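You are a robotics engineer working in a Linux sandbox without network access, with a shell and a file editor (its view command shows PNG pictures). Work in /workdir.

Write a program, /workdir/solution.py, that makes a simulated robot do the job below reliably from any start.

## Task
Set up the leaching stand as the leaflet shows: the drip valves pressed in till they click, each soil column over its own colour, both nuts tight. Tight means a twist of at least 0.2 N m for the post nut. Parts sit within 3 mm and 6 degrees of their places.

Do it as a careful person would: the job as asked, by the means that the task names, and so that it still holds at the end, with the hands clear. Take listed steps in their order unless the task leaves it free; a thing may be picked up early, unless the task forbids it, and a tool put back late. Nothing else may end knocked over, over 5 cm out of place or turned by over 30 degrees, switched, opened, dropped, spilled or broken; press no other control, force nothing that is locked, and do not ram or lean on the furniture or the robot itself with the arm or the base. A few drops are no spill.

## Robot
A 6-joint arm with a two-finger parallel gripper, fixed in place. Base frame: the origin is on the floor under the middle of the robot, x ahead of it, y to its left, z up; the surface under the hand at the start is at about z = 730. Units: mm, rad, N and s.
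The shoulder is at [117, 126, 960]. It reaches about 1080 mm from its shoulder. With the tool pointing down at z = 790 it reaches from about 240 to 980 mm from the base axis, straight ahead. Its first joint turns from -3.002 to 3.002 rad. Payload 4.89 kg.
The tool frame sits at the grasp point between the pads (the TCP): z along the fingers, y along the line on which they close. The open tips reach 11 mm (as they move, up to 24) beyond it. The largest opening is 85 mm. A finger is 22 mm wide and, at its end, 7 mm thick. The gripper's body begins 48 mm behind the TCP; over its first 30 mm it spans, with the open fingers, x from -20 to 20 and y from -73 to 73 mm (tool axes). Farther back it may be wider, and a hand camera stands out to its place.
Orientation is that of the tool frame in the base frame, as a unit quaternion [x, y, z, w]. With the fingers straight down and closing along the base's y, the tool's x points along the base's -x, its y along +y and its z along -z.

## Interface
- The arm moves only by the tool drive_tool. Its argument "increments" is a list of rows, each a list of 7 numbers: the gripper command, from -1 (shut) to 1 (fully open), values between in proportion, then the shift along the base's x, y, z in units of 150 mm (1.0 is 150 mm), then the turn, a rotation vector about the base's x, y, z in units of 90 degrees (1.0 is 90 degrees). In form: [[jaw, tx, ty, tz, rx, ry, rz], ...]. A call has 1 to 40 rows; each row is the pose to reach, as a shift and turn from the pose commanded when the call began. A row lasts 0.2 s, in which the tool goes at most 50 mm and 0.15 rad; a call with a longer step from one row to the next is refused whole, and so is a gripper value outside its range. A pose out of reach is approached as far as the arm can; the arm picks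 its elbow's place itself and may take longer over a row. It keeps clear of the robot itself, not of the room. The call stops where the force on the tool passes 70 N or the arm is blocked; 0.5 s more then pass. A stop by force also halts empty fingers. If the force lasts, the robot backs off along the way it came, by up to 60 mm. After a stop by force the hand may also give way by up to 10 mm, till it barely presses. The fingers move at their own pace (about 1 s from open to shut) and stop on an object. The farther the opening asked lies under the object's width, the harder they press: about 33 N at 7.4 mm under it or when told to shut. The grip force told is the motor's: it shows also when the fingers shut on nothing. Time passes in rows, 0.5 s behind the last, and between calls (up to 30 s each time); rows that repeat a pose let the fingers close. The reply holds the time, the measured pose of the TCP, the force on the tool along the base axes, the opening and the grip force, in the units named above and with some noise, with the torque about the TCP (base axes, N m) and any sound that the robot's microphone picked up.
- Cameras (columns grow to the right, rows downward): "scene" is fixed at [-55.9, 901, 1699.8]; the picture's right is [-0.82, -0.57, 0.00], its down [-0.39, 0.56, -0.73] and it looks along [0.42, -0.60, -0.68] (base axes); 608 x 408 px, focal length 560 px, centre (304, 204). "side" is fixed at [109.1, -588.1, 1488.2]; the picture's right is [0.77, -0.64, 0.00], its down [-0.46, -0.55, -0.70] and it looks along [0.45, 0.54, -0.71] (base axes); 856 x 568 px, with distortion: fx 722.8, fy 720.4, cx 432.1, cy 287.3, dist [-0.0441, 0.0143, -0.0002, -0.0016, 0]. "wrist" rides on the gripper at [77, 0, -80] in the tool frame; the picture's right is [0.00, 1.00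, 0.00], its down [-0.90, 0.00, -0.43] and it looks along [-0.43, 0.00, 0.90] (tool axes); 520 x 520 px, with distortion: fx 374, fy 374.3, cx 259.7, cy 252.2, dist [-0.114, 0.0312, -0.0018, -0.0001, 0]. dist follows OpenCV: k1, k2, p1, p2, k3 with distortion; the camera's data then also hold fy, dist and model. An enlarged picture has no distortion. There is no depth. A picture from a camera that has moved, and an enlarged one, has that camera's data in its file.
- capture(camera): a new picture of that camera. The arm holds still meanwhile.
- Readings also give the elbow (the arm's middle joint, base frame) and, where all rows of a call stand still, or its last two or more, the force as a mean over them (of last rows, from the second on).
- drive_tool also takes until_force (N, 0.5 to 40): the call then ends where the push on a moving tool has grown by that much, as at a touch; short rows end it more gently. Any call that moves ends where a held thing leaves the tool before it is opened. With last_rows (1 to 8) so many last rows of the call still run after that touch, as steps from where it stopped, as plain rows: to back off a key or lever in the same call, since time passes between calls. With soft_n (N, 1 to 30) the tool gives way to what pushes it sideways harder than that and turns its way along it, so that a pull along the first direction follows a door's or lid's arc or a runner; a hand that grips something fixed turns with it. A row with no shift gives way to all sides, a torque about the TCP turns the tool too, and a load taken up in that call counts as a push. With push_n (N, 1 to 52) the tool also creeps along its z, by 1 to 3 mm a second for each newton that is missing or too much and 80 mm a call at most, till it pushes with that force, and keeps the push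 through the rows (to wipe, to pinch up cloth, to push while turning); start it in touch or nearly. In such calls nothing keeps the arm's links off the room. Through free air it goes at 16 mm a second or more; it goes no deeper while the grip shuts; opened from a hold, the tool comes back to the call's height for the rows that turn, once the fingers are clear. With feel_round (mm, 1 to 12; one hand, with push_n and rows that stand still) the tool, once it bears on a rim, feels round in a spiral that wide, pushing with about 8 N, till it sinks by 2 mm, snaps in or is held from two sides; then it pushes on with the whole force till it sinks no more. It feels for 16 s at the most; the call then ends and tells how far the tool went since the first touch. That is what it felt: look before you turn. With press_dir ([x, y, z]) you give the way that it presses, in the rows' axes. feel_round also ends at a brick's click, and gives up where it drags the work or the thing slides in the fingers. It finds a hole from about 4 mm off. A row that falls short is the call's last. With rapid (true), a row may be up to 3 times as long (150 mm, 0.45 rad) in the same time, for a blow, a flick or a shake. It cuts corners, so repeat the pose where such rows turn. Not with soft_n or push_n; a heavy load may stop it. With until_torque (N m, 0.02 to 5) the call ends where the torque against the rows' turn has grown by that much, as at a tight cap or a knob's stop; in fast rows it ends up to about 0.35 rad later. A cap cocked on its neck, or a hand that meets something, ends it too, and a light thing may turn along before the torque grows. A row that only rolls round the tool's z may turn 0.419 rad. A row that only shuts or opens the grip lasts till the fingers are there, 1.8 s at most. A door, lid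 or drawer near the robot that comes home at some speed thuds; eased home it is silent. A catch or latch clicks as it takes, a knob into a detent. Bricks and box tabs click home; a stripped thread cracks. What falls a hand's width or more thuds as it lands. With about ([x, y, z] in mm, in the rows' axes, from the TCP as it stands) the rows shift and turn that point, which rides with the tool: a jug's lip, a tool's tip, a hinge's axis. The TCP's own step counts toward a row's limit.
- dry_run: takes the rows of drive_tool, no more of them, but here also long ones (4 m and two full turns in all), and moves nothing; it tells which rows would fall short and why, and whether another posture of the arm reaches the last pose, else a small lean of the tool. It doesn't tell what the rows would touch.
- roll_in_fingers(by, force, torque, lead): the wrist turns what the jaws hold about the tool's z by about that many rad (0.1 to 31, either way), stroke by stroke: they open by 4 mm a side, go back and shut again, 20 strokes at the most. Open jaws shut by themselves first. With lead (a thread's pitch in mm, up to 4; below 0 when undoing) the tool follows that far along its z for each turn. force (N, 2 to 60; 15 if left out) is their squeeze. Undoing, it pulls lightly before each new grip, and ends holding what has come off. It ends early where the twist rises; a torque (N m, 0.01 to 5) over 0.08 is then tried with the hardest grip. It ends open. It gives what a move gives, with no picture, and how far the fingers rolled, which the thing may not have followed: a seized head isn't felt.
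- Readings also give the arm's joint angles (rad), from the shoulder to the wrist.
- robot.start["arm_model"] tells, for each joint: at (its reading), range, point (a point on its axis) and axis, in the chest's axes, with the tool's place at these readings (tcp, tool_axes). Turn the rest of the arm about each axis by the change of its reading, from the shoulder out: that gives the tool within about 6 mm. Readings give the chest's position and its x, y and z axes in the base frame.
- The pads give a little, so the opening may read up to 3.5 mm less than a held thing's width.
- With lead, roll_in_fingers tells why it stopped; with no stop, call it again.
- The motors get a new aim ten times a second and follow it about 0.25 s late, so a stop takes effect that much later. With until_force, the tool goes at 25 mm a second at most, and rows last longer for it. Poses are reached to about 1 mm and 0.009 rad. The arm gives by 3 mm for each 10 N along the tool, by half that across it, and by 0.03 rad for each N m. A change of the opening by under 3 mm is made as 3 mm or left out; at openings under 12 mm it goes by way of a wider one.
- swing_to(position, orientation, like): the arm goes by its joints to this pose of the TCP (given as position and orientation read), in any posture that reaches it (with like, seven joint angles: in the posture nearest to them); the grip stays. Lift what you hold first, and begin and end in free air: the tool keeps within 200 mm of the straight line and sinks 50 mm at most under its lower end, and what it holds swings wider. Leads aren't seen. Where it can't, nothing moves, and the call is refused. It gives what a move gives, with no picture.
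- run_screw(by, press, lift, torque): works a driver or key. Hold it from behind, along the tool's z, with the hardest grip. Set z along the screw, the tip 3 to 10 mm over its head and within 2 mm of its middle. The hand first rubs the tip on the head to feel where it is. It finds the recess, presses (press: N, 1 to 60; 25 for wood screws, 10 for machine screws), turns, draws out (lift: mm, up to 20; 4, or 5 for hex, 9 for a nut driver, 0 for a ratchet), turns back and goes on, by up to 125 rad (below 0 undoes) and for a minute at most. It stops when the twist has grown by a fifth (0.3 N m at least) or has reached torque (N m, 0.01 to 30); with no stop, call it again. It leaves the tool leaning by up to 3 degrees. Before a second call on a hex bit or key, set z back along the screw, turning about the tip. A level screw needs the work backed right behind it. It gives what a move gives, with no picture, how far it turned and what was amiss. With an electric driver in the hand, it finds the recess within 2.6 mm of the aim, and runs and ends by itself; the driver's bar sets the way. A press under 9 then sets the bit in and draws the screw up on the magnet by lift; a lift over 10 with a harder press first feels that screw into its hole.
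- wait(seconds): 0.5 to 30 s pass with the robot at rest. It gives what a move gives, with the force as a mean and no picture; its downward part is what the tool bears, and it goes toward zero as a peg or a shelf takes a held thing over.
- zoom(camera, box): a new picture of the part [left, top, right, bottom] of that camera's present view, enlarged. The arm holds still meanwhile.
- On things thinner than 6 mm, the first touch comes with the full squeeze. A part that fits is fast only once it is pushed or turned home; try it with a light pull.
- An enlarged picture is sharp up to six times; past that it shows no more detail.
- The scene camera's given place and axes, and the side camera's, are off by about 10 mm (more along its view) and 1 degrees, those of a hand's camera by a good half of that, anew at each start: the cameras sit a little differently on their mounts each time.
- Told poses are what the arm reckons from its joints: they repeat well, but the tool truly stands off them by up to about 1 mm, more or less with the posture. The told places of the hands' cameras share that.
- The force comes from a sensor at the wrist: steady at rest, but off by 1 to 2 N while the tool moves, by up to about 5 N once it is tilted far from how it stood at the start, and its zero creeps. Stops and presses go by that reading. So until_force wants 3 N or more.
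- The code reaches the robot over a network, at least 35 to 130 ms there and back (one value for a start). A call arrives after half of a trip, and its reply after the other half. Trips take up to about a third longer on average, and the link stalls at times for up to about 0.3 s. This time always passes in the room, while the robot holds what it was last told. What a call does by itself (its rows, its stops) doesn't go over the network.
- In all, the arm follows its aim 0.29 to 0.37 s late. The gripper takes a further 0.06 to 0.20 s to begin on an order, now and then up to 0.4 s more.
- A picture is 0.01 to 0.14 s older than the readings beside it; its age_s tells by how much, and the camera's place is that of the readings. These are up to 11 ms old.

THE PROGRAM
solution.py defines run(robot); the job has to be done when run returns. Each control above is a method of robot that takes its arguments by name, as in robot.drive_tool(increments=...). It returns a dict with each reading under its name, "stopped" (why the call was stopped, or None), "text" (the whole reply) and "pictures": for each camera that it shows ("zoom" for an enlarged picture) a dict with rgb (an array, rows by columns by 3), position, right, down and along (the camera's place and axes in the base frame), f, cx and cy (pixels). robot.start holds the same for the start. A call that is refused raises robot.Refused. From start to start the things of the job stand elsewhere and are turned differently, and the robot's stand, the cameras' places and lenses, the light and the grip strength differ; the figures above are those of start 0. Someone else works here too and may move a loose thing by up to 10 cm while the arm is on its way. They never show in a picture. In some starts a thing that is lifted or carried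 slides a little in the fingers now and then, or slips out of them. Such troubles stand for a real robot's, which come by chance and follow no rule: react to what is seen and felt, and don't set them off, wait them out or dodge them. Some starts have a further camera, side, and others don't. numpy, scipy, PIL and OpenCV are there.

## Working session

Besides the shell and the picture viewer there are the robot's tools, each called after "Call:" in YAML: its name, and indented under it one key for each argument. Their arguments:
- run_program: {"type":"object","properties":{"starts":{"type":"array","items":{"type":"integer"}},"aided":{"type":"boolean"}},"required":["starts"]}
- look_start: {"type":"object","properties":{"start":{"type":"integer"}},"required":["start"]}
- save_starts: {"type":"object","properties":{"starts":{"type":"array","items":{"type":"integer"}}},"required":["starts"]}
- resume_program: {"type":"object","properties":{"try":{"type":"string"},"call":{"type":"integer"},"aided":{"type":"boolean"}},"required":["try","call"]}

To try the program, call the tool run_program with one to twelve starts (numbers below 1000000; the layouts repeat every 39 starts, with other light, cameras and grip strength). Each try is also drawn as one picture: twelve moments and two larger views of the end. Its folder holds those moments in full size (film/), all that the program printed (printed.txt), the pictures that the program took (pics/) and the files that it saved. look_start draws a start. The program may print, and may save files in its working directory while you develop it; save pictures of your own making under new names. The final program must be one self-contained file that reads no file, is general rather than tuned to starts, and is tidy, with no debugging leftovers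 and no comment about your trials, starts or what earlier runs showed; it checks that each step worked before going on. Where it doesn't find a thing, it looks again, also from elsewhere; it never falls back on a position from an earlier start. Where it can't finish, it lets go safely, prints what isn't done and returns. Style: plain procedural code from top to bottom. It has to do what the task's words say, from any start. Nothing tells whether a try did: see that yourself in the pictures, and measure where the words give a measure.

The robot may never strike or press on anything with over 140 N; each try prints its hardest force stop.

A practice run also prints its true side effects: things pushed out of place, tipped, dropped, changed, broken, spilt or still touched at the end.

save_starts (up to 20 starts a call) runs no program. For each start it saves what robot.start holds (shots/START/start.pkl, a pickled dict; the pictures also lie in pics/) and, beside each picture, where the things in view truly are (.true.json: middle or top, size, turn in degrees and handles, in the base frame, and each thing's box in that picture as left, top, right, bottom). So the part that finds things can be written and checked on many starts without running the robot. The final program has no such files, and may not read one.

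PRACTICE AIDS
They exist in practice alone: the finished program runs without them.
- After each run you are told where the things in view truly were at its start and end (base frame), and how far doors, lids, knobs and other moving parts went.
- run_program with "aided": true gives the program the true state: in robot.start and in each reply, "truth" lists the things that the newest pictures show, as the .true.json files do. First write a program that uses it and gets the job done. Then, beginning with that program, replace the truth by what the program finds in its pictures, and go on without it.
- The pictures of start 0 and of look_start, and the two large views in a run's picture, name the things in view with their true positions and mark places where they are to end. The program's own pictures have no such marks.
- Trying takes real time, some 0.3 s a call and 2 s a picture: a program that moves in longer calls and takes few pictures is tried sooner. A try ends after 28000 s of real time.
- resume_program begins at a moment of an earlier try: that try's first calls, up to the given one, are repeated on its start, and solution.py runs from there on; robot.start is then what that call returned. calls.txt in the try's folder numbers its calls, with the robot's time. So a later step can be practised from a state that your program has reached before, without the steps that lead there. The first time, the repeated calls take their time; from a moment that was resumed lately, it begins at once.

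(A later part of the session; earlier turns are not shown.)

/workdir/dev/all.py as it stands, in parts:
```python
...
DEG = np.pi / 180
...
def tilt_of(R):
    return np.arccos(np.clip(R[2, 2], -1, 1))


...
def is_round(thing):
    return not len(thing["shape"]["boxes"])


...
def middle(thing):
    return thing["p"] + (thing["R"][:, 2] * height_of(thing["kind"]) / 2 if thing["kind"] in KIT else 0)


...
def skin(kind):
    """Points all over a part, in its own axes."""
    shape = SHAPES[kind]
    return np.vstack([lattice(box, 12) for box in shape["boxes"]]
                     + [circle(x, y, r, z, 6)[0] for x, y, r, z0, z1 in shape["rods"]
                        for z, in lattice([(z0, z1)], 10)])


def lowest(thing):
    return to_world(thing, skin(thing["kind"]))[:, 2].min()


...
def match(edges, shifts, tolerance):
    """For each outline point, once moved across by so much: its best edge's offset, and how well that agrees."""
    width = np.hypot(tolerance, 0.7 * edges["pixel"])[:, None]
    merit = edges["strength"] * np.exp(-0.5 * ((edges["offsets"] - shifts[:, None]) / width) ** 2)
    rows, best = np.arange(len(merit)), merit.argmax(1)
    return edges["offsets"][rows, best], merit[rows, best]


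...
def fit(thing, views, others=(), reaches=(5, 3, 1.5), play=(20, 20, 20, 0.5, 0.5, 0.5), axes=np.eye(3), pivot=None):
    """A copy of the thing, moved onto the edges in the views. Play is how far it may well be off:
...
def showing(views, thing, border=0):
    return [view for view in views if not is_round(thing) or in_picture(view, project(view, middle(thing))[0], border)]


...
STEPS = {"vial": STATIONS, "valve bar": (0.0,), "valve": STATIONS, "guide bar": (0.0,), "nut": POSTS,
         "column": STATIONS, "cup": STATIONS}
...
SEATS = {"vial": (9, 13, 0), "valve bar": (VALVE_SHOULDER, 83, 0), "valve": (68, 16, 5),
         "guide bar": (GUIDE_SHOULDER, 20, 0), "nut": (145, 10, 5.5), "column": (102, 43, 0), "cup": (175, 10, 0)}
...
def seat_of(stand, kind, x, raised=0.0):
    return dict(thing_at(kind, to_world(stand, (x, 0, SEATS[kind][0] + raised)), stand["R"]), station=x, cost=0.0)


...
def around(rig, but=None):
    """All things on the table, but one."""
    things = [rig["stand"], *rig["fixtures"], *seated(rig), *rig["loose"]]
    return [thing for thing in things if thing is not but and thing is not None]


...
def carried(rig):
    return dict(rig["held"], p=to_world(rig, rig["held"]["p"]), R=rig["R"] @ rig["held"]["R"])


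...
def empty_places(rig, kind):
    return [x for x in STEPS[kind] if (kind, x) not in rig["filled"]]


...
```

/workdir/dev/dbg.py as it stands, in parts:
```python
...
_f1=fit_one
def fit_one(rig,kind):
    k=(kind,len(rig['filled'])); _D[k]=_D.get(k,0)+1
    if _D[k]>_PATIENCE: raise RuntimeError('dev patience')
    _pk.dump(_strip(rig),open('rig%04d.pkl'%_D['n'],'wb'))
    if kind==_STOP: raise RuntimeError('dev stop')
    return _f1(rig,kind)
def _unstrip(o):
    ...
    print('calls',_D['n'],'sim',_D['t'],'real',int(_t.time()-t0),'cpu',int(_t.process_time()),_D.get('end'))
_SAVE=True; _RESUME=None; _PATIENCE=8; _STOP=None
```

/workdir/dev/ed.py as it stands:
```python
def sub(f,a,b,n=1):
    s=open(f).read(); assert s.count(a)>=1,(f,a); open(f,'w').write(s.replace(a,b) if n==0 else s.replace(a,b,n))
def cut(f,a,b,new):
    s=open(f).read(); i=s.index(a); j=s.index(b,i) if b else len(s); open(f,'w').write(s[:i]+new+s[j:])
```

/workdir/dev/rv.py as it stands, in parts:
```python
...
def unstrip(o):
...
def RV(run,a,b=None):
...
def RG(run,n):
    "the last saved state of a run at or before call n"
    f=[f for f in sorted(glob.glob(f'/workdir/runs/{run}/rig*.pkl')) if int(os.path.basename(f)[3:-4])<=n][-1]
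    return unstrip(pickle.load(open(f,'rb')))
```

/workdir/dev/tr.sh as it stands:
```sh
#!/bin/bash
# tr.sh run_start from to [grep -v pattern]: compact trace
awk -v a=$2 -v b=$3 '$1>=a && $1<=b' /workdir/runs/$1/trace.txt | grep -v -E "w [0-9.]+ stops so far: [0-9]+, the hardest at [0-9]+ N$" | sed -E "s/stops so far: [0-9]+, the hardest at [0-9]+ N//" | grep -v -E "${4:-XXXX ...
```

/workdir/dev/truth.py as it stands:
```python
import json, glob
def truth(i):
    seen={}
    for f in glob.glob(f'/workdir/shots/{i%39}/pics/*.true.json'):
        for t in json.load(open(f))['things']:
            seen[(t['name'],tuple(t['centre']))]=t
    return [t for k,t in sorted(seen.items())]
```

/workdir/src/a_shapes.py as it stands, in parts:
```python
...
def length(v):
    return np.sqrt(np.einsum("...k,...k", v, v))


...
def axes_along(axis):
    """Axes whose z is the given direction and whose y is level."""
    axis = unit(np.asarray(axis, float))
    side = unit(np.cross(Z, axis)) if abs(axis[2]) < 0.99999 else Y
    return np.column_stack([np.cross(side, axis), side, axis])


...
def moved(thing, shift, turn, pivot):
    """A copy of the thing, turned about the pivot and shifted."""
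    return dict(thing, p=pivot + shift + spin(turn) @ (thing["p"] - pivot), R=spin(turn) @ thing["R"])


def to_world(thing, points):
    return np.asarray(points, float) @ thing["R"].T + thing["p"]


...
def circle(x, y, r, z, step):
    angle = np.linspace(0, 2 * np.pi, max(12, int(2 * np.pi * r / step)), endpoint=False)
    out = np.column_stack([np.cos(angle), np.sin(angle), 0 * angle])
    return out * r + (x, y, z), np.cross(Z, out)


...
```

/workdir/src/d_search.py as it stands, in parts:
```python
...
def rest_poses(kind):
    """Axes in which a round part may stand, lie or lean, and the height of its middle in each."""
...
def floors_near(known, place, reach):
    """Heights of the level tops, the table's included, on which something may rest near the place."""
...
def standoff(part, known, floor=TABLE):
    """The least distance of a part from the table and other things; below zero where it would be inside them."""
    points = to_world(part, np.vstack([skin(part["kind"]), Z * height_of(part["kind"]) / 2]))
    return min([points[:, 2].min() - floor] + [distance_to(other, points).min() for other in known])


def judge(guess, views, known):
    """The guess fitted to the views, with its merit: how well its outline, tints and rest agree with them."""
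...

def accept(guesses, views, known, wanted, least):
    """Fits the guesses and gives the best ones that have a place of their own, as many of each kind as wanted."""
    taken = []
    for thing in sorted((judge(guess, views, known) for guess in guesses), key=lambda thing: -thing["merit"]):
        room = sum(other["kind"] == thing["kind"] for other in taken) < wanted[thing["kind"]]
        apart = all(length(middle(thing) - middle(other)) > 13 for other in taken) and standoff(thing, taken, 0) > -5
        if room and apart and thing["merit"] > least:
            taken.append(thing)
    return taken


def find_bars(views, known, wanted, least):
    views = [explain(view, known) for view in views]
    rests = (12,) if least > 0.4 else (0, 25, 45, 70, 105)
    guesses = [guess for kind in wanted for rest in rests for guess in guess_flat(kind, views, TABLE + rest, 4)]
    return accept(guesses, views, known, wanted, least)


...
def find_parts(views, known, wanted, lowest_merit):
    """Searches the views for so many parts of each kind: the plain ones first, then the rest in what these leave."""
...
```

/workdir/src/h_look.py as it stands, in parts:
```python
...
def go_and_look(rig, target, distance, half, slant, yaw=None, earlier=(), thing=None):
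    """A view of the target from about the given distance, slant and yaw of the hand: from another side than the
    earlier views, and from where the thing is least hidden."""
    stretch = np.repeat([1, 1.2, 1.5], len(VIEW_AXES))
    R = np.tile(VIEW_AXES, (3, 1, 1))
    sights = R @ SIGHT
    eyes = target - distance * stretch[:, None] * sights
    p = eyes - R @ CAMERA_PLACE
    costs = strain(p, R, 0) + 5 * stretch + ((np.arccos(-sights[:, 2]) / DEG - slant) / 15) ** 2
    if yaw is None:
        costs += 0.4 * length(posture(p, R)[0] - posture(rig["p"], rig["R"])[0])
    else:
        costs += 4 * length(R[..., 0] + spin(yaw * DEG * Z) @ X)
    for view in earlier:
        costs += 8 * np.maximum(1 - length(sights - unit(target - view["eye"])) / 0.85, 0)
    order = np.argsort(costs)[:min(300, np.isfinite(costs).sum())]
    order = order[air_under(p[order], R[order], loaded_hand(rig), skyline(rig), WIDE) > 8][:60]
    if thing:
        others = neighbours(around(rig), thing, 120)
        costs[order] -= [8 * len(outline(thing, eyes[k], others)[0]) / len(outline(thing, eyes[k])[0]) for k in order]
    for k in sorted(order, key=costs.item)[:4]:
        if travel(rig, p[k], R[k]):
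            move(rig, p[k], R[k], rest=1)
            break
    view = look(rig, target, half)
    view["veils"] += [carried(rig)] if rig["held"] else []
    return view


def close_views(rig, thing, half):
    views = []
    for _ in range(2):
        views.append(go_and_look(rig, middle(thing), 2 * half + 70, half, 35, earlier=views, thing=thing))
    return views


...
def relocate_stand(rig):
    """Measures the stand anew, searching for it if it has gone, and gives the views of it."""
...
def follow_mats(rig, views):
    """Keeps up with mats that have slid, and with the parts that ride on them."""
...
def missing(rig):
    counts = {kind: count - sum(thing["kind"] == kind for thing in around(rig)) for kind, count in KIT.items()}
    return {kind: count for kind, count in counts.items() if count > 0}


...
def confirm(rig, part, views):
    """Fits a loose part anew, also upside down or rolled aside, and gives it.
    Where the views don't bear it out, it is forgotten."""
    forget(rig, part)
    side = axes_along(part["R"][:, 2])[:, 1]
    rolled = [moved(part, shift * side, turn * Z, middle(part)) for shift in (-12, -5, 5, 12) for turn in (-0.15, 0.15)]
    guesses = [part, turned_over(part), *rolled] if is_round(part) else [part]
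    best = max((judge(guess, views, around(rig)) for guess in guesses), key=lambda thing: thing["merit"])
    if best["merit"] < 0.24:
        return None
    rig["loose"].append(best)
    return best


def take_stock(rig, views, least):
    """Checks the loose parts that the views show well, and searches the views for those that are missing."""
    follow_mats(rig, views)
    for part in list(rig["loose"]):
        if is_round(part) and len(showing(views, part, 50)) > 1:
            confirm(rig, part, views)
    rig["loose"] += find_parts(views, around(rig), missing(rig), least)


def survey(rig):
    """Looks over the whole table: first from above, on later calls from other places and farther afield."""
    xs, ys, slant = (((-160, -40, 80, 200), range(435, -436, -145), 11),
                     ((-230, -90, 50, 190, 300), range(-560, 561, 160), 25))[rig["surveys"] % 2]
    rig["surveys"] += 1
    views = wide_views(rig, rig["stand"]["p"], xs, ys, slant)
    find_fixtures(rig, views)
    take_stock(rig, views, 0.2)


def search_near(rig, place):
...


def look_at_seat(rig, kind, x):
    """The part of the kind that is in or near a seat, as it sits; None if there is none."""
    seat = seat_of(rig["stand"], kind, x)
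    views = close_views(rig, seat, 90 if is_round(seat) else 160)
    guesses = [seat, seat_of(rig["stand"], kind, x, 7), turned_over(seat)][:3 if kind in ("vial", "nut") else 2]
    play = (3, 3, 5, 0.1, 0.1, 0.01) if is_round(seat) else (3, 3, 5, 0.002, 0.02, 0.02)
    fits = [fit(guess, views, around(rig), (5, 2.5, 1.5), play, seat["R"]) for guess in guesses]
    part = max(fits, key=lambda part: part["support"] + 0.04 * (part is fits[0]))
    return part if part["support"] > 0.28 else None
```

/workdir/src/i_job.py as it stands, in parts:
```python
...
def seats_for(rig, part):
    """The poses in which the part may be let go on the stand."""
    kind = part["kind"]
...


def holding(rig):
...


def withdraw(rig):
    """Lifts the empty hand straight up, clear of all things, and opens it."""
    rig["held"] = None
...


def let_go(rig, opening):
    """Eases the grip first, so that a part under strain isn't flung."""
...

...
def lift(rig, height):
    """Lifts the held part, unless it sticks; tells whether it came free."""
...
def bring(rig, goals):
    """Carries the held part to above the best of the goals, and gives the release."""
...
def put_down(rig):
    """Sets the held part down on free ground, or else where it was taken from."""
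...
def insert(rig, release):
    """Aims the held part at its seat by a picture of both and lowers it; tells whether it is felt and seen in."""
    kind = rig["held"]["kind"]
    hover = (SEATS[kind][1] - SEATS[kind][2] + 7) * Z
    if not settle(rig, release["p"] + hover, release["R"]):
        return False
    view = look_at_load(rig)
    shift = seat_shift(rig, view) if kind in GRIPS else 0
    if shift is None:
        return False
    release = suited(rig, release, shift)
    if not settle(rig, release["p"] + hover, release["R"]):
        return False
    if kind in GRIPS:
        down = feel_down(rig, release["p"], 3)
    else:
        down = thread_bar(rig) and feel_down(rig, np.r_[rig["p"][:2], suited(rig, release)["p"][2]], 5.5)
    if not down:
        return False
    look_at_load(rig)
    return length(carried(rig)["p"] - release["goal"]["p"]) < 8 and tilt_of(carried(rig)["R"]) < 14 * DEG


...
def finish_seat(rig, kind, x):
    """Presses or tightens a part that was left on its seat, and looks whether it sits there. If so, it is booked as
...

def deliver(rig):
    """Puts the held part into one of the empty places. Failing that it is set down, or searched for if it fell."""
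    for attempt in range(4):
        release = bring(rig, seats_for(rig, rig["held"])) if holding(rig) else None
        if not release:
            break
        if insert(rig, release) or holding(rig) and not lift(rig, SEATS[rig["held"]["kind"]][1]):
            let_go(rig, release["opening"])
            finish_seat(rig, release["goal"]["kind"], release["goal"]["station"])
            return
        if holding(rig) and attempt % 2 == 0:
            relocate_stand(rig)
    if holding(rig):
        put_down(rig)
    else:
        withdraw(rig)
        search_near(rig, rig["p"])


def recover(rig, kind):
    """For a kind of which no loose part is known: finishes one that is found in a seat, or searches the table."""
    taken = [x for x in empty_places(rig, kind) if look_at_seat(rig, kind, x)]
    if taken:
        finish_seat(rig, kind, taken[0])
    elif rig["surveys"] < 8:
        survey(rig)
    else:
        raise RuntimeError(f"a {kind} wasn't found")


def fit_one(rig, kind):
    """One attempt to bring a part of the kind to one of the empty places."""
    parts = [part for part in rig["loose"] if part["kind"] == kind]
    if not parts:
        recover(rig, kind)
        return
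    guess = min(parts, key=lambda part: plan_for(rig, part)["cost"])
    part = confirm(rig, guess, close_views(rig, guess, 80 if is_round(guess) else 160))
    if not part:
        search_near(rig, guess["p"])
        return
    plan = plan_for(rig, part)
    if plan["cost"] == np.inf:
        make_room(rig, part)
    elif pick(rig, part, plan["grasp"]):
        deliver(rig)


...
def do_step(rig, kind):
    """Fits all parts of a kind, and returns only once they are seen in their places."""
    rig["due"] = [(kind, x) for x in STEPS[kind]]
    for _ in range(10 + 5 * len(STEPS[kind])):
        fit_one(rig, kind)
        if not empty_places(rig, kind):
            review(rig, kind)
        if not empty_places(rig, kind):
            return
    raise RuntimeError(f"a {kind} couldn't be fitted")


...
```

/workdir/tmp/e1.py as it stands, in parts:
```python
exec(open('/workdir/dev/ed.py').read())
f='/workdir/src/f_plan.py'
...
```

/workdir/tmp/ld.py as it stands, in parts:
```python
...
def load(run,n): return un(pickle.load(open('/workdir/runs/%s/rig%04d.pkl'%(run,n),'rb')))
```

View /workdir/pics/m.png

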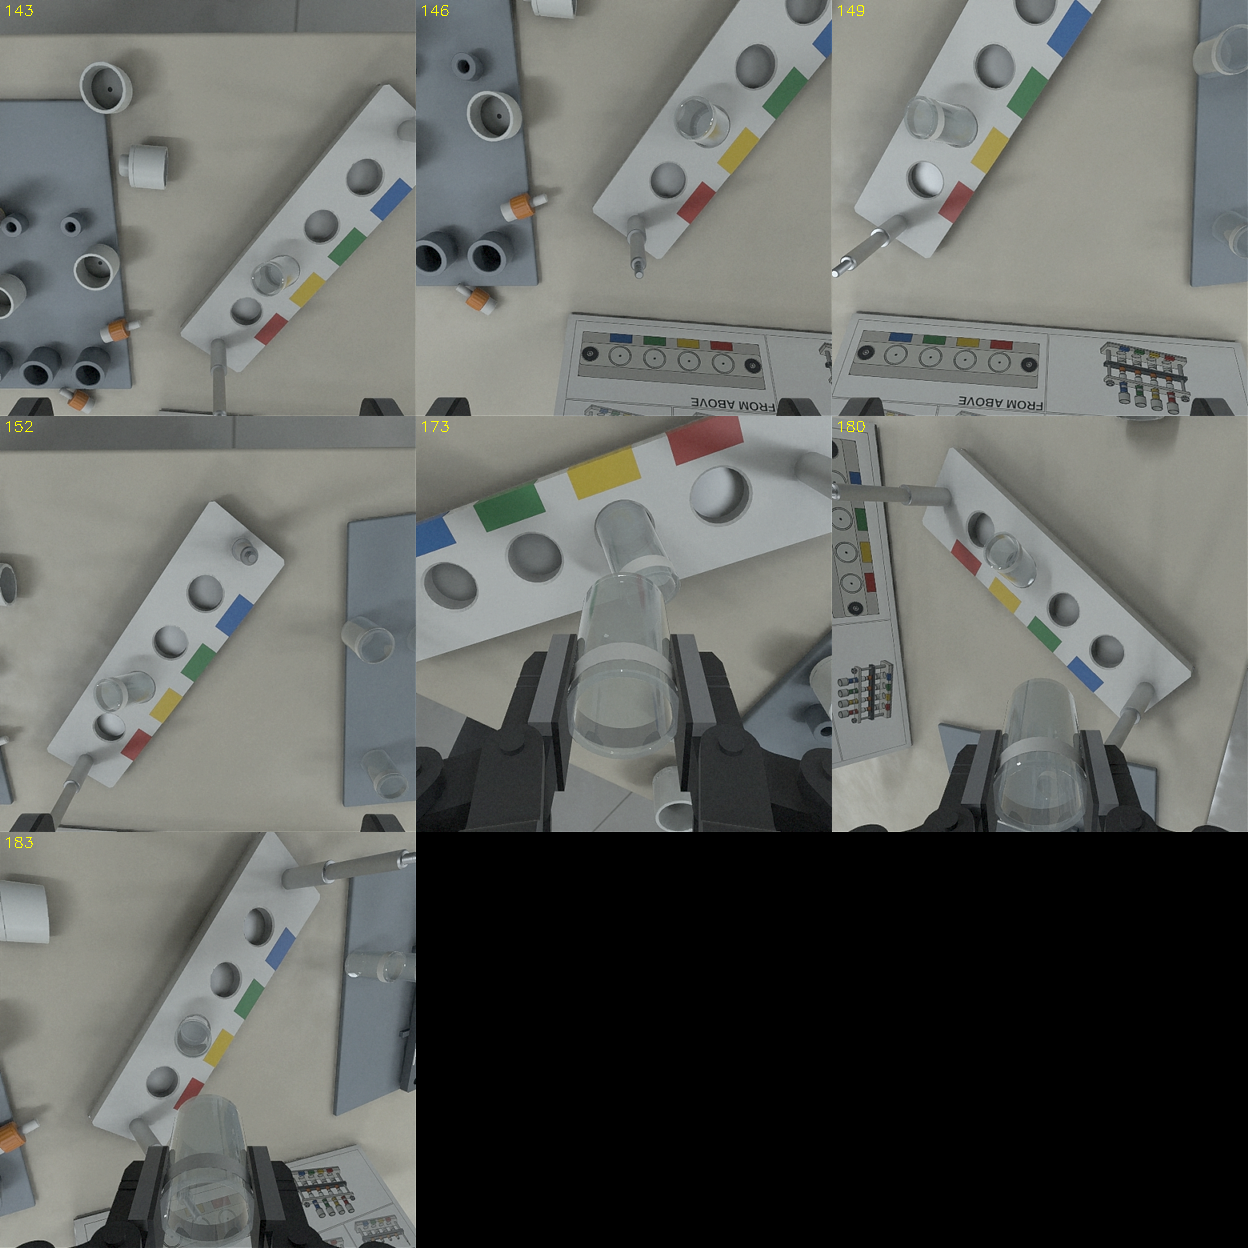

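```bash
cd /workdir; cp -r src dev/src_036; cat > tmp/e2.py <<'E'
exec(open('/workdir/dev/ed.py').read())
f='/workdir/src/d_search.py'
cut(f,'def accept(guesses','def find_bars','''def reconsider(part, views, known):
    """A round part whose fit is only fair is tried in all rest poses at its place; gives one that is clearly better."""
    if not is_round(part) or not 0.18 < part["merit"] < 0.5:
        return part
    bulk = skin(part["kind"]).mean(0)
    centre, fits = to_world(part, bulk), []
    for axis, floor in product(rest_poses(part["kind"])[0], floors_near(known, centre, 10)):
        turned = dict(part, p=centre - axes_along(axis) @ bulk, R=axes_along(axis))
        fits.append(judge(moved(turned, (floor - lowest(turned)) * Z, 0 * Z, centre), views, known))
    fits = sorted(fits, key=lambda thing: -thing["merit"])[:4]
    fits += [judge(dict(pose, p=pose["p"] + shift * pose["R"][:, 2]), views, known)
             for thing in fits for pose in (thing, turned_over(thing)) for shift in (-5, 5)]
    return max([part, *fits], key=lambda thing: thing["merit"] + 0.05 * (thing is part))


def accept(guesses, views, known, wanted, least):
    """Fits the guesses and gives the best ones that have a place of their own, as many of each kind as wanted."""
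    fits, taken = sorted((judge(guess, views, known) for guess in guesses), key=lambda thing: -thing["merit"]), []
    if least < 0.35:
        fits[:3] = [reconsider(thing, views, known) for thing in fits[:3]]
    for thing in sorted(fits, key=lambda thing: -thing["merit"]):
        room = sum(other["kind"] == thing["kind"] for other in taken) < wanted[thing["kind"]]
        apart = all(length(middle(thing) - middle(other)) > 13 for other in taken) and standoff(thing, taken, 0) > -5
        if room and apart and thing["merit"] > least:
            taken.append(thing)
    return taken


''')
f='/workdir/src/h_look.py'
sub(f,'''key=lambda thing: thing["merit"])
    if best["merit"] < 0.24:''','''key=lambda thing: thing["merit"])
    best = reconsider(best, views, around(rig))
    if best["merit"] < 0.24:''')
cut(f,'def look_at_seat',None,'''def look_at_seat(rig, kind, x):
    """The part of the kind that is in or near a seat, as it sits or leans; None if there is none."""
    seat, raised = seat_of(rig["stand"], kind, x), seat_of(rig["stand"], kind, x, 7)
    views = close_views(rig, seat, 90 if is_round(seat) else 160)
    guesses = [seat, raised, turned_over(seat)][:3 if kind in ("vial", "nut") else 2]
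    play = (3, 3, 5, 0.1, 0.1, 0.01) if is_round(seat) else (3, 3, 5, 0.002, 0.02, 0.02)
    fits = [fit(guess, views, around(rig), (5, 2.5, 1.5), play, seat["R"]) for guess in guesses]
    leaning = [fit(moved(raised, 0, lean * way, seat["p"] + SEATS[kind][1] * Z), views, around(rig))
               for lean in (0.22, 0.48) for way in circle(0, 0, 1, 0, 1)[0] if is_round(seat)]
    fits += [part for part in leaning if part["support"] > max(0.36, fits[0]["support"] + 0.1)]
    part = max(fits, key=lambda part: part["support"] + 0.04 * (part is fits[0]))
    return part if part["support"] > 0.28 else None


''')
E
python tmp/e2.py; grep -n -A8 "^def moved\|^def circle\|^def axes_along" src/a_shapes.py; cd dev; cat > t_nut2.py <<'E'
from rv import *
for run,a,b in (('036_start29',834,839),('036_start107',885,890),('036_start107',1023,1030),('036_start68',1022,1028),('036_start68',1050,1056)):
    V=RV(run,a,b); rig=V[0]['rig']; t=time.time()
    nut=min([p for p in rig['loose'] if p['kind']=='nut'],key=lambda p:p['p'][0]); r=confirm(rig,nut,V)
    print(run,middle(r),r['R'][:,2],r['merit'],time.time()-t)
for run in ('036_start29','036_start107','036_start68'):
    W=RV(run,32,115); r=RG(run,120); known=[x for x in around(r) if x['kind']!='nut']; t=time.time()
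    for r in find_parts(W,known,{'nut':2},0.2): print(run,middle(r),r['R'][:,2],r['merit'],time.time()-t)
E
python t_nut2.py
```

```text
37:def axes_along(axis):
38-    """Axes whose z is the given direction and whose y is level."""
39-    axis = unit(np.asarray(axis, float))
40-    side = unit(np.cross(Z, axis)) if abs(axis[2]) < 0.99999 else Y
41-    return np.column_stack([np.cross(side, axis), side, axis])
42-
43-
44-def tilt_of(R):
45-    return np.arccos(np.clip(R[2, 2], -1, 1))
--
52:def moved(thing, shift, turn, pivot):
53-    """A copy of the thing, turned about the pivot and shifted."""
54-    return dict(thing, p=pivot + shift + spin(turn) @ (thing["p"] - pivot), R=spin(turn) @ thing["R"])
55-
56-
57-def to_world(thing, points):
58-    return np.asarray(points, float) @ thing["R"].T + thing["p"]
59-
60-
--
72:def circle(x, y, r, z, step):
73-    angle = np.linspace(0, 2 * np.pi, max(12, int(2 * np.pi * r / step)), endpoint=False)
74-    out = np.column_stack([np.cos(angle), np.sin(angle), 0 * angle])
75-    return out * r + (x, y, z), np.cross(Z, out)
76-
77-
78-def make_shape(rods=(), boxes=(), bores=(), rings=(), sunk=(), lines=(), tints=(), step=2.5):
79-    """Upright rods (x, y, r, z0, z1) and boxes (x0, x1, y0, y1, z0, z1) less their bores, with their visible edges:
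80-    rings (x, y, r, z), rings sunk under a chamfer and lines (from, to), and coloured spots (x, y, z, tint)."""
036_start29 [ 578.96 -328.04  744.14] [-1.   -0.04  0.  ] 0.5957071311550408 1.3826818466186523
036_start107 [ 577.85 -328.1   743.82] [-1.   -0.05  0.02] 0.5765200835271979 1.132291316986084
036_start107 [653.73 456.87 751.4 ] [-1.    0.04  0.02] 0.5336275937979911 1.1076023578643799
036_start68 [ 578.45 -327.67  743.08] [-1.   -0.05  0.02] 0.5853225369270669 1.8255984783172607
036_start68 [ 573.94 -327.61  743.38] [-1.    0.05  0.02] 0.633510048315281 1.8443994522094727
036_start29 [ 733.16 -193.78  745.11] [-0. -0.  1.] 0.6514283546603069 17.316152572631836
036_start29 [ 578.84 -327.89  741.5 ] [-1.   -0.05  0.06] 0.53884832875354 17.316410779953003
036_start107 [ 732.36 -194.24  745.33] [-0. -0.  1.] 0.6082362027550922 14.823126316070557
036_start107 [ 577.89 -328.    742.  ] [-1.   -0.05  0.06] 0.4597752181051158 14.823364496231079
036_start68 [ 732.86 -193.47  745.08] [-0. -0.  1.] 0.63608426495075 20.36665964126587
036_start68 [ 578.48 -327.58  742.23] [-1.   -0.06  0.06] 0.518469073476209 20.366958141326904
```

```bash
cd /workdir/dev; nproc; cat > t_reg.py <<'E'
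import os
os.environ['OMP_NUM_THREADS']='1'; os.environ['OPENBLAS_NUM_THREADS']='1'
from rv import *
import lib,re
from multiprocessing import Pool
cv2.setNumThreads(1)
def one(run):
    out=[];cnt=[0,0,0];ns=sorted(int(os.path.basename(f)[1:-4]) for f in glob.glob(f'/workdir/runs/{run}/v*.pkl'))
    for l in open(f'/workdir/runs/{run}/trace.txt'):
        m=re.match(r'\s*(\d+)\s+\d+\s+(confirm (LOST )?<([a-z ]+) \[([^\]]*)\] ax\[([^\]]*)\] m([\d.]+)|seat ([a-z ]+) (-?[\d.]+) (.*))',l)
        if not m: continue
        n=int(m[1]); two=[k for k in ns if k<=n][-2:]
        if m[4] and (m[3] or float(m[7])>=0.5): cnt[0]+=1; continue
        V=RV(run,two[0],two[1]); rig=V[1]['rig']
        if m[4]:
            c=np.array(m[5].split(),float); ax=np.array(m[6].split(),float)/100; cnt[1]+=1
            P=[p for p in rig['loose'] if p['kind']==m[4]]
            if not P: continue
            r=confirm(rig,min(P,key=lambda p:length(middle(p)-c)),V)
            if not r or length(middle(r)-c)>1.5 or length(r['R'][:,2]-ax)>.1: out.append(f"{run} {' '.join(l.split())} => {(middle(r),r['R'][:,2],round(r['merit'],2)) if r else None}")
        else:
            cnt[2]+=1; lib.close_views=lambda *a:V
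            r=look_at_seat(rig,m[8],float(m[9])); old=re.search(r'tilt ([\d.]+)',m[10])
            if bool(r)!=bool(old) or r and abs(tilt_of(r['R'])/DEG-float(old[1]))>1: out.append(f"{run} {' '.join(l.split())} => {(r['p']-seat_of(rig['stand'],m[8],float(m[9]))['p'],tilt_of(r['R'])/DEG,round(r['support'],2)) if r else None}")
            # the empty neighbours in the same views
            for x in empty_places(rig,m[8]):
                if abs(abs(x-float(m[9]))-55)<1:
                    r=look_at_seat(rig,m[8],x)
                    if r: out.append(f"{run} {n} NEIGHBOUR {m[8]} {x} {tilt_of(r['R'])/DEG:.0f} {r['support']:.2f}")
    return out+[f'{run} {cnt}']
runs=[os.path.basename(d) for d in sorted(glob.glob('/workdir/runs/03[236]_*')) if glob.glob(d+'/v*.pkl')]
with Pool(4) as p:
    for o in p.imap(one,runs): print('\n'.join(o),flush=True)
E
timeout 570 python t_reg.py 2>&1 | cut -c1-260
```

```text
2
032_start43 [8, 2, 15]
032_start50 [23, 1, 20]
032_start52 [18, 3, 20]
032_start54 [24, 0, 20]
032_start56 [21, 2, 20]
032_start57 [27, 0, 20]
032_start58 [27, 0, 20]
032_start59 [23, 1, 20]
032_start64 [27, 0, 20]
033_start39 [23, 0, 20]
033_start40 [27, 0, 21]
033_start44 [28, 0, 20]
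033_start48 [24, 0, 20]
033_start53 811 1661 confirm <nut [ 866.8 -309.2 741.8] ax[-79 26 56] m0.38 s0.38> => (array([ 861.19, -308.97,  743.13]), array([0.99, 0.1 , 0.03]), np.float64(0.63))
033_start53 [22, 1, 20]
033_start55 553 1048 confirm <valve [560.7 360.6 749.9] ax[37 93 0] m0.31 s0.31 T-> => (array([558.29, 362.44, 747.77]), array([ 0.23,  0.97, -0.  ]), np.float64(0.77))
033_start55 [33, 2, 20]
033_start81 [23, 0, 21]
033_start82 [24, 0, 21]
033_start85 [25, 0, 20]
036_start107 890 1858 confirm <nut [ 575.9 -327.5 740.4] ax[-26 -5 96] m0.35 s0.35> => (array([ 577.85, -328.1 ,  743.82]), array([-1.  , -0.05,  0.02]), np.float64(0.58))
036_start107 1030 2154 confirm <nut [650.9 455.9 748.2] ax[13 10 99] m0.33 s0.33> => (array([653.73, 456.87, 751.4 ]), array([-1.  ,  0.04,  0.02]), np.float64(0.53))
036_start107 [19, 3, 14]
036_start29 839 1689 confirm <nut [ 575.5 -327.3 740.6] ax[-18 -20 96] m0.38 s0.38> => (array([ 578.96, -328.04,  744.14]), array([-1.  , -0.04,  0.  ]), np.float64(0.6))
036_start29 1216 2412 confirm <nut [ 541.6 -264. 745. ] ax[95 9 30] m0.26 s0.26> => (array([ 536.16, -264.48,  740.66]), array([0.88, 0.02, 0.48]), np.float64(0.32))
036_start29 1243 2457 confirm <nut [ 543.3 -255.1 741.9] ax[97 1 23] m0.30 s0.30> => (array([ 541.53, -249.38,  745.4 ]), array([-0.97, -0.23,  0.01]), np.float64(0.35))
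036_start29 [21, 4, 13]
036_start34 [9, 0, 0]
036_start60 [29, 2, 22]
036_start61 [27, 1, 20]
036_start68 1028 2059 confirm <nut [ 574.5 -326.3 742.4] ax[ -2 -44 90] m0.33 s0.34> => (array([ 578.45, -327.67,  743.08]), array([-1.  , -0.05,  0.02]), np.float64(0.59))
036_start68 1056 2107 confirm <nut [ 572.6 -326.3 740.6] ax[ 22 -35 91] m0.36 s0.36> => (array([ 573.94, -327.61,  743.38]), array([-1.  ,  0.05,  0.02]), np.float64(0.63))
036_start68 [22, 2, 16]
036_start73 [26, 0, 20]
036_start74 [29, 0, 21]
036_start99 [28, 0, 20]
```

```bash
cd /workdir; grep -E "confirm <.* m0\.(2|3|4[0-5])" runs/03[0-6]*/trace.txt | sed -E 's/ +/ /g; s/runs.//; s/.trace.txt//' | cut -c1-170; echo; grep -c "LOST" runs/03[2-6]*/trace.txt | tr '\n' ' '; for s in 60 74 99 61 73; do echo == $s; dev/tr.sh 036_start$s 116 2000 | grep -E "thud|FAILED|False$|LOST|push|survey|EMPTY|70 N" | grep -v "tighten_nut.*False$" | cut -c1-150; done
```

```text
030_start63: 277 510 confirm <vial [620.6 179. 745.7] ax[-27 96 0] m0.45 s0.45 T[ 0.4 -0. -0.7]>
030_start63: 750 1582 confirm <guide bar [562.5 445.9 754.2] ax[ 0 0 100] m0.42 s0.68 T[ 0.5 0.1 -4.2]>
032_start56: 812 1758 confirm <nut [ 440.7 -196.2 743.5] ax[-67 -26 69] m0.35 s0.35>
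032_start59: 243 395 confirm <vial [487.7 236.2 743.3] ax[ -4 -100 4] m0.45 s0.53 T[ 0.3 -0.2 0.7]>
033_start53: 811 1661 confirm <nut [ 866.8 -309.2 741.8] ax[-79 26 56] m0.38 s0.38>
033_start55: 553 1048 confirm <valve [560.7 360.6 749.9] ax[37 93 0] m0.31 s0.31 T->
036_start107: 890 1858 confirm <nut [ 575.9 -327.5 740.4] ax[-26 -5 96] m0.35 s0.35>
036_start107:1030 2154 confirm <nut [650.9 455.9 748.2] ax[13 10 99] m0.33 s0.33>
036_start107:1347 2621 confirm <nut [ 763.1 -554.5 743.5] ax[-17 80 -58] m0.29 s0.29>
036_start29: 839 1689 confirm <nut [ 575.5 -327.3 740.6] ax[-18 -20 96] m0.38 s0.38>
036_start29:1187 2364 confirm <nut [ 539.3 -255.4 745.7] ax[97 1 23] m0.30 s0.32>
036_start29:1216 2412 confirm <nut [ 541.6 -264. 745. ] ax[95 9 30] m0.26 s0.26>
036_start29:1243 2457 confirm <nut [ 543.3 -255.1 741.9] ax[97 1 23] m0.30 s0.30>
036_start68:1028 2059 confirm <nut [ 574.5 -326.3 742.4] ax[ -2 -44 90] m0.33 s0.34>
036_start68:1056 2107 confirm <nut [ 572.6 -326.3 740.6] ax[ 22 -35 91] m0.36 s0.36>

runs/032_start43/trace.txt:0 runs/032_start50/trace.txt:0 runs/032_start52/trace.txt:0 runs/032_start54/trace.txt:1 runs/032_start56/trace.txt:0 runs/032_start57/trace.txt:2 runs/032_start58/trace.txt:1 runs/032_start59/trace.txt:2 runs/032_start64/trace.txt:1 runs/033_start39/trace.txt:0 runs/033_start40/trace.txt:1 runs/033_start44/trace.txt:1 runs/033_start48/trace.txt:0 runs/033_start53/trace.txt:0 runs/033_start55/trace.txt:3 runs/033_start81/trace.txt:1 runs/033_start82/trace.txt:1 runs/033_start85/trace.txt:0 runs/035_start29/trace.txt:1 runs/036_start107/trace.txt:3 runs/036_start29/trace.txt:4 runs/036_start34/trace.txt:1 runs/036_start60/trace.txt:2 runs/036_start61/trace.txt:1 runs/036_start68/trace.txt:4 runs/036_start73/trace.txt:1 runs/036_start74/trace.txt:0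 runs/036_start99/trace.txt:1 == 60
219 confirm LOST <vial [766.5 355.6 765.3] ax[0 0 100] m0.52 s0.52>
219 pick -> False
625 shift_aside -> False
625 push <valve [884.1 -132. 747.2] ax[-33 -95 1] m0.68 s0.68> {c7.4 p[843.6 -112.6 756.7] tilt0 o70}
659 . [909. -127.6 956.] F [-.9 0 -.6] w .0 heard: thud | stopped in row 6: the held thing left the tool; the commanded pose is now the measured one
659 TRAVEL FAILED [909. -127.6 956.] [662.5 362.2 765.7] .13757545458169207
672 confirm LOST <column [905.2 -327.5 769.5] ax[0 0 100] m0.37 s0.40 T[-.2 .5 2.5]>
909 TRAVEL FAILED [610.5 -208. 865.7] [635.2 96.2 907.4] 5.922506615134067e-05
959 pick -> False
1207 seat column -82.5 EMPTY
1207 survey 
== 74
131 TRAVEL FAILED [639.2 236.6 891.5] [767.4 -18.5 791.5] .2286109727594911
554 SETTLE FAILED [639.6 251.7 781.5] [639.3 251.3 806.7]
1230 . [722.6 -108.1 956.7] F [-.6 -.7 .6] w .0 heard: thud | stopped in row 16: the held thing left the tool; the commanded pose is now the measured 
1230 TRAVEL FAILED [722.6 -108.1 956.7] [767.6 -19.3 939.8] .11438039152705856
== 99
541 . [771.9 180 877.9] F [2. -1.9 .3] w .0 heard: thud | stopped in row 16: the held thing left the tool; the commanded pose is now the measured one
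541 TRAVEL FAILED [771.9 180 877.9] [835.9 36.1 837.9] 60.16227802866084
624 shift_aside -> False
624 push <valve [884.2 -131.9 747.3] ax[-32 -95 0] m0.74 s0.74> {c7.4 p[843.7 -112.5 756.8] tilt0 o70}
647 confirm LOST <valve [884.2 -131.9 747.3] ax[-32 -95 0] m0.74 s0.74>
690 . [679.7 172.5 880.7] F [2. -2.1 -.3] w .0 heard: thud | stopped in row 20: the held thing left the tool; the commanded pose is now the measured o
690 TRAVEL FAILED [679.7 172.5 880.7] [682.7 96.9 838.2] 60.117622293048456
== 61
439 confirm LOST <valve [616.3 245.7 747.7] ax[94 -35 -1] m0.66 s0.66>
439 pick -> False
567 shift_aside -> False
605 shift_aside -> False
== 73
528 confirm LOST <valve [616.5 383.3 747.5] ax[-85 -53 -1] m0.66 s0.66>
528 pick -> False
601 . [654.2 163.4 863.2] F [-5.4 2.1 21.1] w .0 heard: snap | stopped in row 3: the force on the tool passed its limit at 70 N (the readings are from
```

```bash
cd /workdir; dev/tr.sh 036_start60 895 975 | cut -c1-170; echo; dev/tr.sh 036_start60 1195 1340 | cut -c1-170; echo; dev/tr.sh 036_start74 120 146 | cut -c1-170; echo;  dev/tr.sh 036_start74 535 575 | cut -c1-170; dev/tr.sh 036_start60 645 675 | cut -c1-170;
```

```text
899 confirm <nut [611.1 -208.6 746.5] ax[0 0 100] m0.66 s0.66>
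899 pick nut {c0.1 p[610.7 -208.6 766.] tilt0 o44}
908 pick -> True
909 . [610.5 -208. 865.7] F [-.1 -.2 -.8] w .0 stopped in row 3: the held thing left the tool; the commanded pose is now the measured one
909 TRAVEL FAILED [610.5 -208. 865.7] [635.2 96.2 907.4] 5.922506615134067e-05
910 search_near [610.6 -208.1 866.6]
923 new <nut [568.3 -200.6 737.2] ax[-9 -5 -99] m0.44 s0.59>
923 missing {'column': 1} cpu 5
923 fit_one nut
930 confirm <nut [568.3 -201.2 738.6] ax[-3 2 -100] m0.49 s0.65>
930 make_room nut 
930 shift_aside nut 
930 pick nut {c2.6 p[553.1 -203.6 754.5] tilt58 o44}
940 . [553.5 -203.1 782.3] F [-1.2 -.6 .5] w 44.8 out of reach, approached as far as the arm can: row 4 (row 4: the arm would meet the robot's body; short by 3.0 mm and .
942 . [553.5 -203.1 782.3] F [-1. -.6 .2] w 44.8 out of reach, approached as far as the arm can: row 3 (row 3: the arm would meet the robot's body; short by 4.0 mm and .0
942 lower short 27.8 [553.1 -203.6 754.5]
945 search_near [568.4 -201.3 746.1]
959 missing {'column': 1} cpu 2
959 pick -> False
959 shift_aside -> True
959 fit_one nut
966 confirm <nut [568.5 -201. 738.4] ax[-2 2 -100] m0.49 s0.65>
966 make_room nut 
966 shift_aside nut 
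966 pick nut {c2.7 p[556.2 -210.4 754.] tilt59 o44}
974 pick -> True
974 put_down 

1201 seat column 82.5 [-1. -1.5 -.6] tilt 1.6 s0.56 T[.1 1.2 .2]
1201 fit_one column
1207 seat column -82.5 EMPTY
1207 survey 
1327 new <column [905.4 -326.8 770.3] ax[0 0 100] m0.47 s0.47 T[-.4 -.2 1.7]>
1327 missing {} cpu 18
1327 fit_one column
1335 confirm <column [904.9 -326.6 771.] ax[0 0 100] m0.58 s0.58 T[.1 -.4 1.]>
1335 pick column {c0.3 p[897.3 -326.6 809.7] tilt14 o42}

120 confirm <vial [639. 236.3 765.8] ax[0 0 100] m0.65 s0.65 T[1. .7 -.8]>
120 pick vial {c0.2 p[640 236.3 791.1] tilt0 o48}
130 pick -> True
131 . [639.2 236.6 891.5] F [.3 .2 .1] w .0 stopped in row 3: the held thing left the tool; the commanded pose is now the measured one
131 TRAVEL FAILED [639.2 236.6 891.5] [767.4 -18.5 791.5] .2286109727594911
132 search_near [639.3 236.6 892.3]
144 new <vial [558.3 244.7 742.] ax[-100 4 -1] m0.37 s0.49 T[.7 .3 2.]>
144 missing {} cpu 4
144 fit_one vial

539 confirm <valve [725.6 -415.6 748.] ax[-84 55 -1] m0.64 s0.64>
539 make_room valve 
539 shift_aside valve 
539 pick valve {c1.6 p[746.3 -429.2 765.3] tilt0 o26}
549 pick -> True
549 put_down 
553 load d [1.3 0 .1] rot 2.5 s0.70 T-
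554 . [639.3 251.3 806.7] F [-1. -.1 .9] w .0 stopped in row 16: the held thing left the tool; the commanded pose is now the measured one
554 SETTLE FAILED [639.6 251.7 781.5] [639.3 251.3 806.7]
555 search_near [639.5 251.4 860.2]
568 new <valve [665.6 232. 747.9] ax[38 92 1] m0.65 s0.65>
568 missing {} cpu 0
568 shift_aside -> True
568 fit_one valve
575 confirm <valve [665.2 232.3 749.3] ax[39 92 -1] m0.62 s0.62>
575 pick valve {c1.7 p[670.6 245.1 768.5] tilt30 o38}
645 new <valve [886.5 -139.1 745.9] ax[-75 -66 1] m0.26 s0.28>
645 missing {} cpu 3
645 fit_one valve
651 confirm <valve [886.7 -139.4 747.6] ax[-88 -47 2] m0.69 s0.69>
651 make_room valve 
651 shift_aside valve 
651 pick valve {c1.6 p[908.9 -127.5 764.2] tilt0 o26}
658 pick -> True
658 put_down 
659 . [909. -127.6 956.] F [-.9 0 -.6] w .0 heard: thud | stopped in row 6: the held thing left the tool; the commanded pose is now the measured one
659 TRAVEL FAILED [909. -127.6 956.] [662.5 362.2 765.7] .13757545458169207
660 search_near [908.9 -127.7 956.9]
672 confirm LOST <column [905.2 -327.5 769.5] ax[0 0 100] m0.37 s0.40 T[-.2 .5 2.5]>
672 new <valve [885.3 -165.5 745.9] ax[79 -61 1] m0.43 s0.45>
672 missing {'column': 1} cpu 4
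672 shift_aside -> True
672 fit_one valve
```

```bash
cd /workdir; cat > tmp/e3.py <<'E'
exec(open('/workdir/dev/ed.py').read())
f='/workdir/src/h_look.py'
cut(f,'def take_stock','def survey','''def take_stock(rig, views, least):
    """Checks the loose parts that the views show well, and searches the views for those that are missing.
    A part that isn't borne out, nor found elsewhere, is kept in mind till a close look decides."""
    follow_mats(rig, views)
    shown = [part for part in rig["loose"] if is_round(part) and len(showing(views, part, 50)) > 1]
    doubted = [part for part in shown if not confirm(rig, part, views)]
    rig["loose"] += find_parts(views, around(rig), missing(rig), least)
    for part in doubted:
        if part["kind"] in missing(rig) and part["support"] > 0.35 and standoff(part, rig["loose"], 0) > 0:
            rig["loose"].append(part)


''')
sub(f,'''    if yaw is None:
''','''    if rig["held"]:
        costs += length((p - target)[:, :2]) / 25
    if yaw is None:
''')
sub(f,'''    earlier views, and from where the thing is least hidden."""''','''    earlier views, and from where the thing is least hidden. A loaded hand keeps well over the table."""''')
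f='/workdir/src/i_job.py'
sub(f,'''    return length(carried(rig)["p"] - release["goal"]["p"]) < 8 and tilt_of(carried(rig)["R"]) < 14 * DEG
''','''    off = carried(rig)["p"] - release["goal"]["p"]
    return length(off[:2]) < 4.5 and abs(off[2]) < 8 and tilt_of(carried(rig)["R"]) < 14 * DEG
''')
cut(f,'def deliver','def recover','''def deliver(rig):
    """Puts the held part into one of the empty places. Failing that it is set down, or searched for if it fell;
    either way the seats near by are checked for a part that has fallen into them."""
    kind = rig["held"]["kind"]
    for attempt in range(4):
        release = bring(rig, seats_for(rig, rig["held"])) if holding(rig) else None
        if not release:
            break
        if insert(rig, release) or holding(rig) and not lift(rig, SEATS[kind][1]):
            let_go(rig, release["opening"])
            finish_seat(rig, kind, release["goal"]["station"])
            return
        if holding(rig) and attempt % 2 == 0:
            relocate_stand(rig)
    place, fell = rig["p"], not holding(rig)
    near = [seat for seat in seats_for(rig, rig["held"]) if length((seat["p"] - place)[:2]) < 70]
    if fell:
        withdraw(rig)
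    else:
        put_down(rig)
    for seat in near:
        if look_at_seat(rig, kind, seat["station"]):
            finish_seat(rig, kind, seat["station"])
    if fell or missing(rig):
        search_near(rig, place)


''')
cut(f,'def fit_one','    guess = min(parts','''def fit_one(rig, kind, wary):
    """One attempt to bring a part of the kind to one of the empty places. If wary, poor sightings aren't relied on."""
    parts = [part for part in rig["loose"] if part["kind"] == kind]
    if all(wary and part["support"] < 0.4 for part in parts):
        rig["loose"] = [part for part in rig["loose"] if part["kind"] != kind]
        recover(rig, kind)
        return
''')
sub(f,'''    for _ in range(10 + 5 * len(STEPS[kind])):
        fit_one(rig, kind)
''','''    for attempt in range(10 + 5 * len(STEPS[kind])):
        fit_one(rig, kind, attempt > len(STEPS[kind]) + 1 and attempt % 4 == 0)
''')
f='/workdir/dev/dbg.py'
sub(f,'def fit_one(rig,kind):','def fit_one(rig,kind,w):')
sub(f,'return _f1(rig,kind)','return _f1(rig,kind,w)')
sub(f,'_PATIENCE=8','_PATIENCE=12')
E
python tmp/e3.py; cd dev; cat > t_off.py <<'E'
# how far off sideways the held part reads once it is in its seat
from rv import *
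import re
out={}
for d in sorted(glob.glob('/workdir/runs/03[36]_*')):
    L=open(d+'/trace.txt').read().split('\n')
    for i,l in enumerate(L):
        if 'insert -> True' in l:
            n=int(l.split()[0]); m=re.search(r'load d \[([^\]]*)\] rot (-?[\d.]+)',L[i-1]); r=unstrip(pickle.load(open(d+'/v%04d.pkl'%n,'rb')))['rig']
            h=r['held']; r['held']=moved(h,np.array(m[1].split(),float),float(m[2])*DEG*Y,middle(h)); c=carried(r)
            out.setdefault(h['kind'],[]).append(min(length((c['p']-seat_of(r['stand'],h['kind'],x)['p'])[:2]) for x in STEPS[h['kind']]))
for k,v in out.items(): print(k,len(v),np.sort(v)[-6:])
E
python t_off.py
```

```text
vial 68 [1.36 1.5  1.7  1.79 1.88 3.57]
valve bar 17 [0.68 0.7  0.85 0.96 1.   1.34]
valve 68 [1.03 1.26 1.43 1.49 1.7  3.61]
guide bar 17 [0.44 0.49 0.54 0.59 0.6  0.75]
nut 32 [1.04 1.06 1.3  1.52 5.12 6.51]
column 56 [2.18 2.66 3.65 3.83 4.73 4.85]
cup 56 [1.4  1.53 1.63 1.69 1.92 4.84]
```

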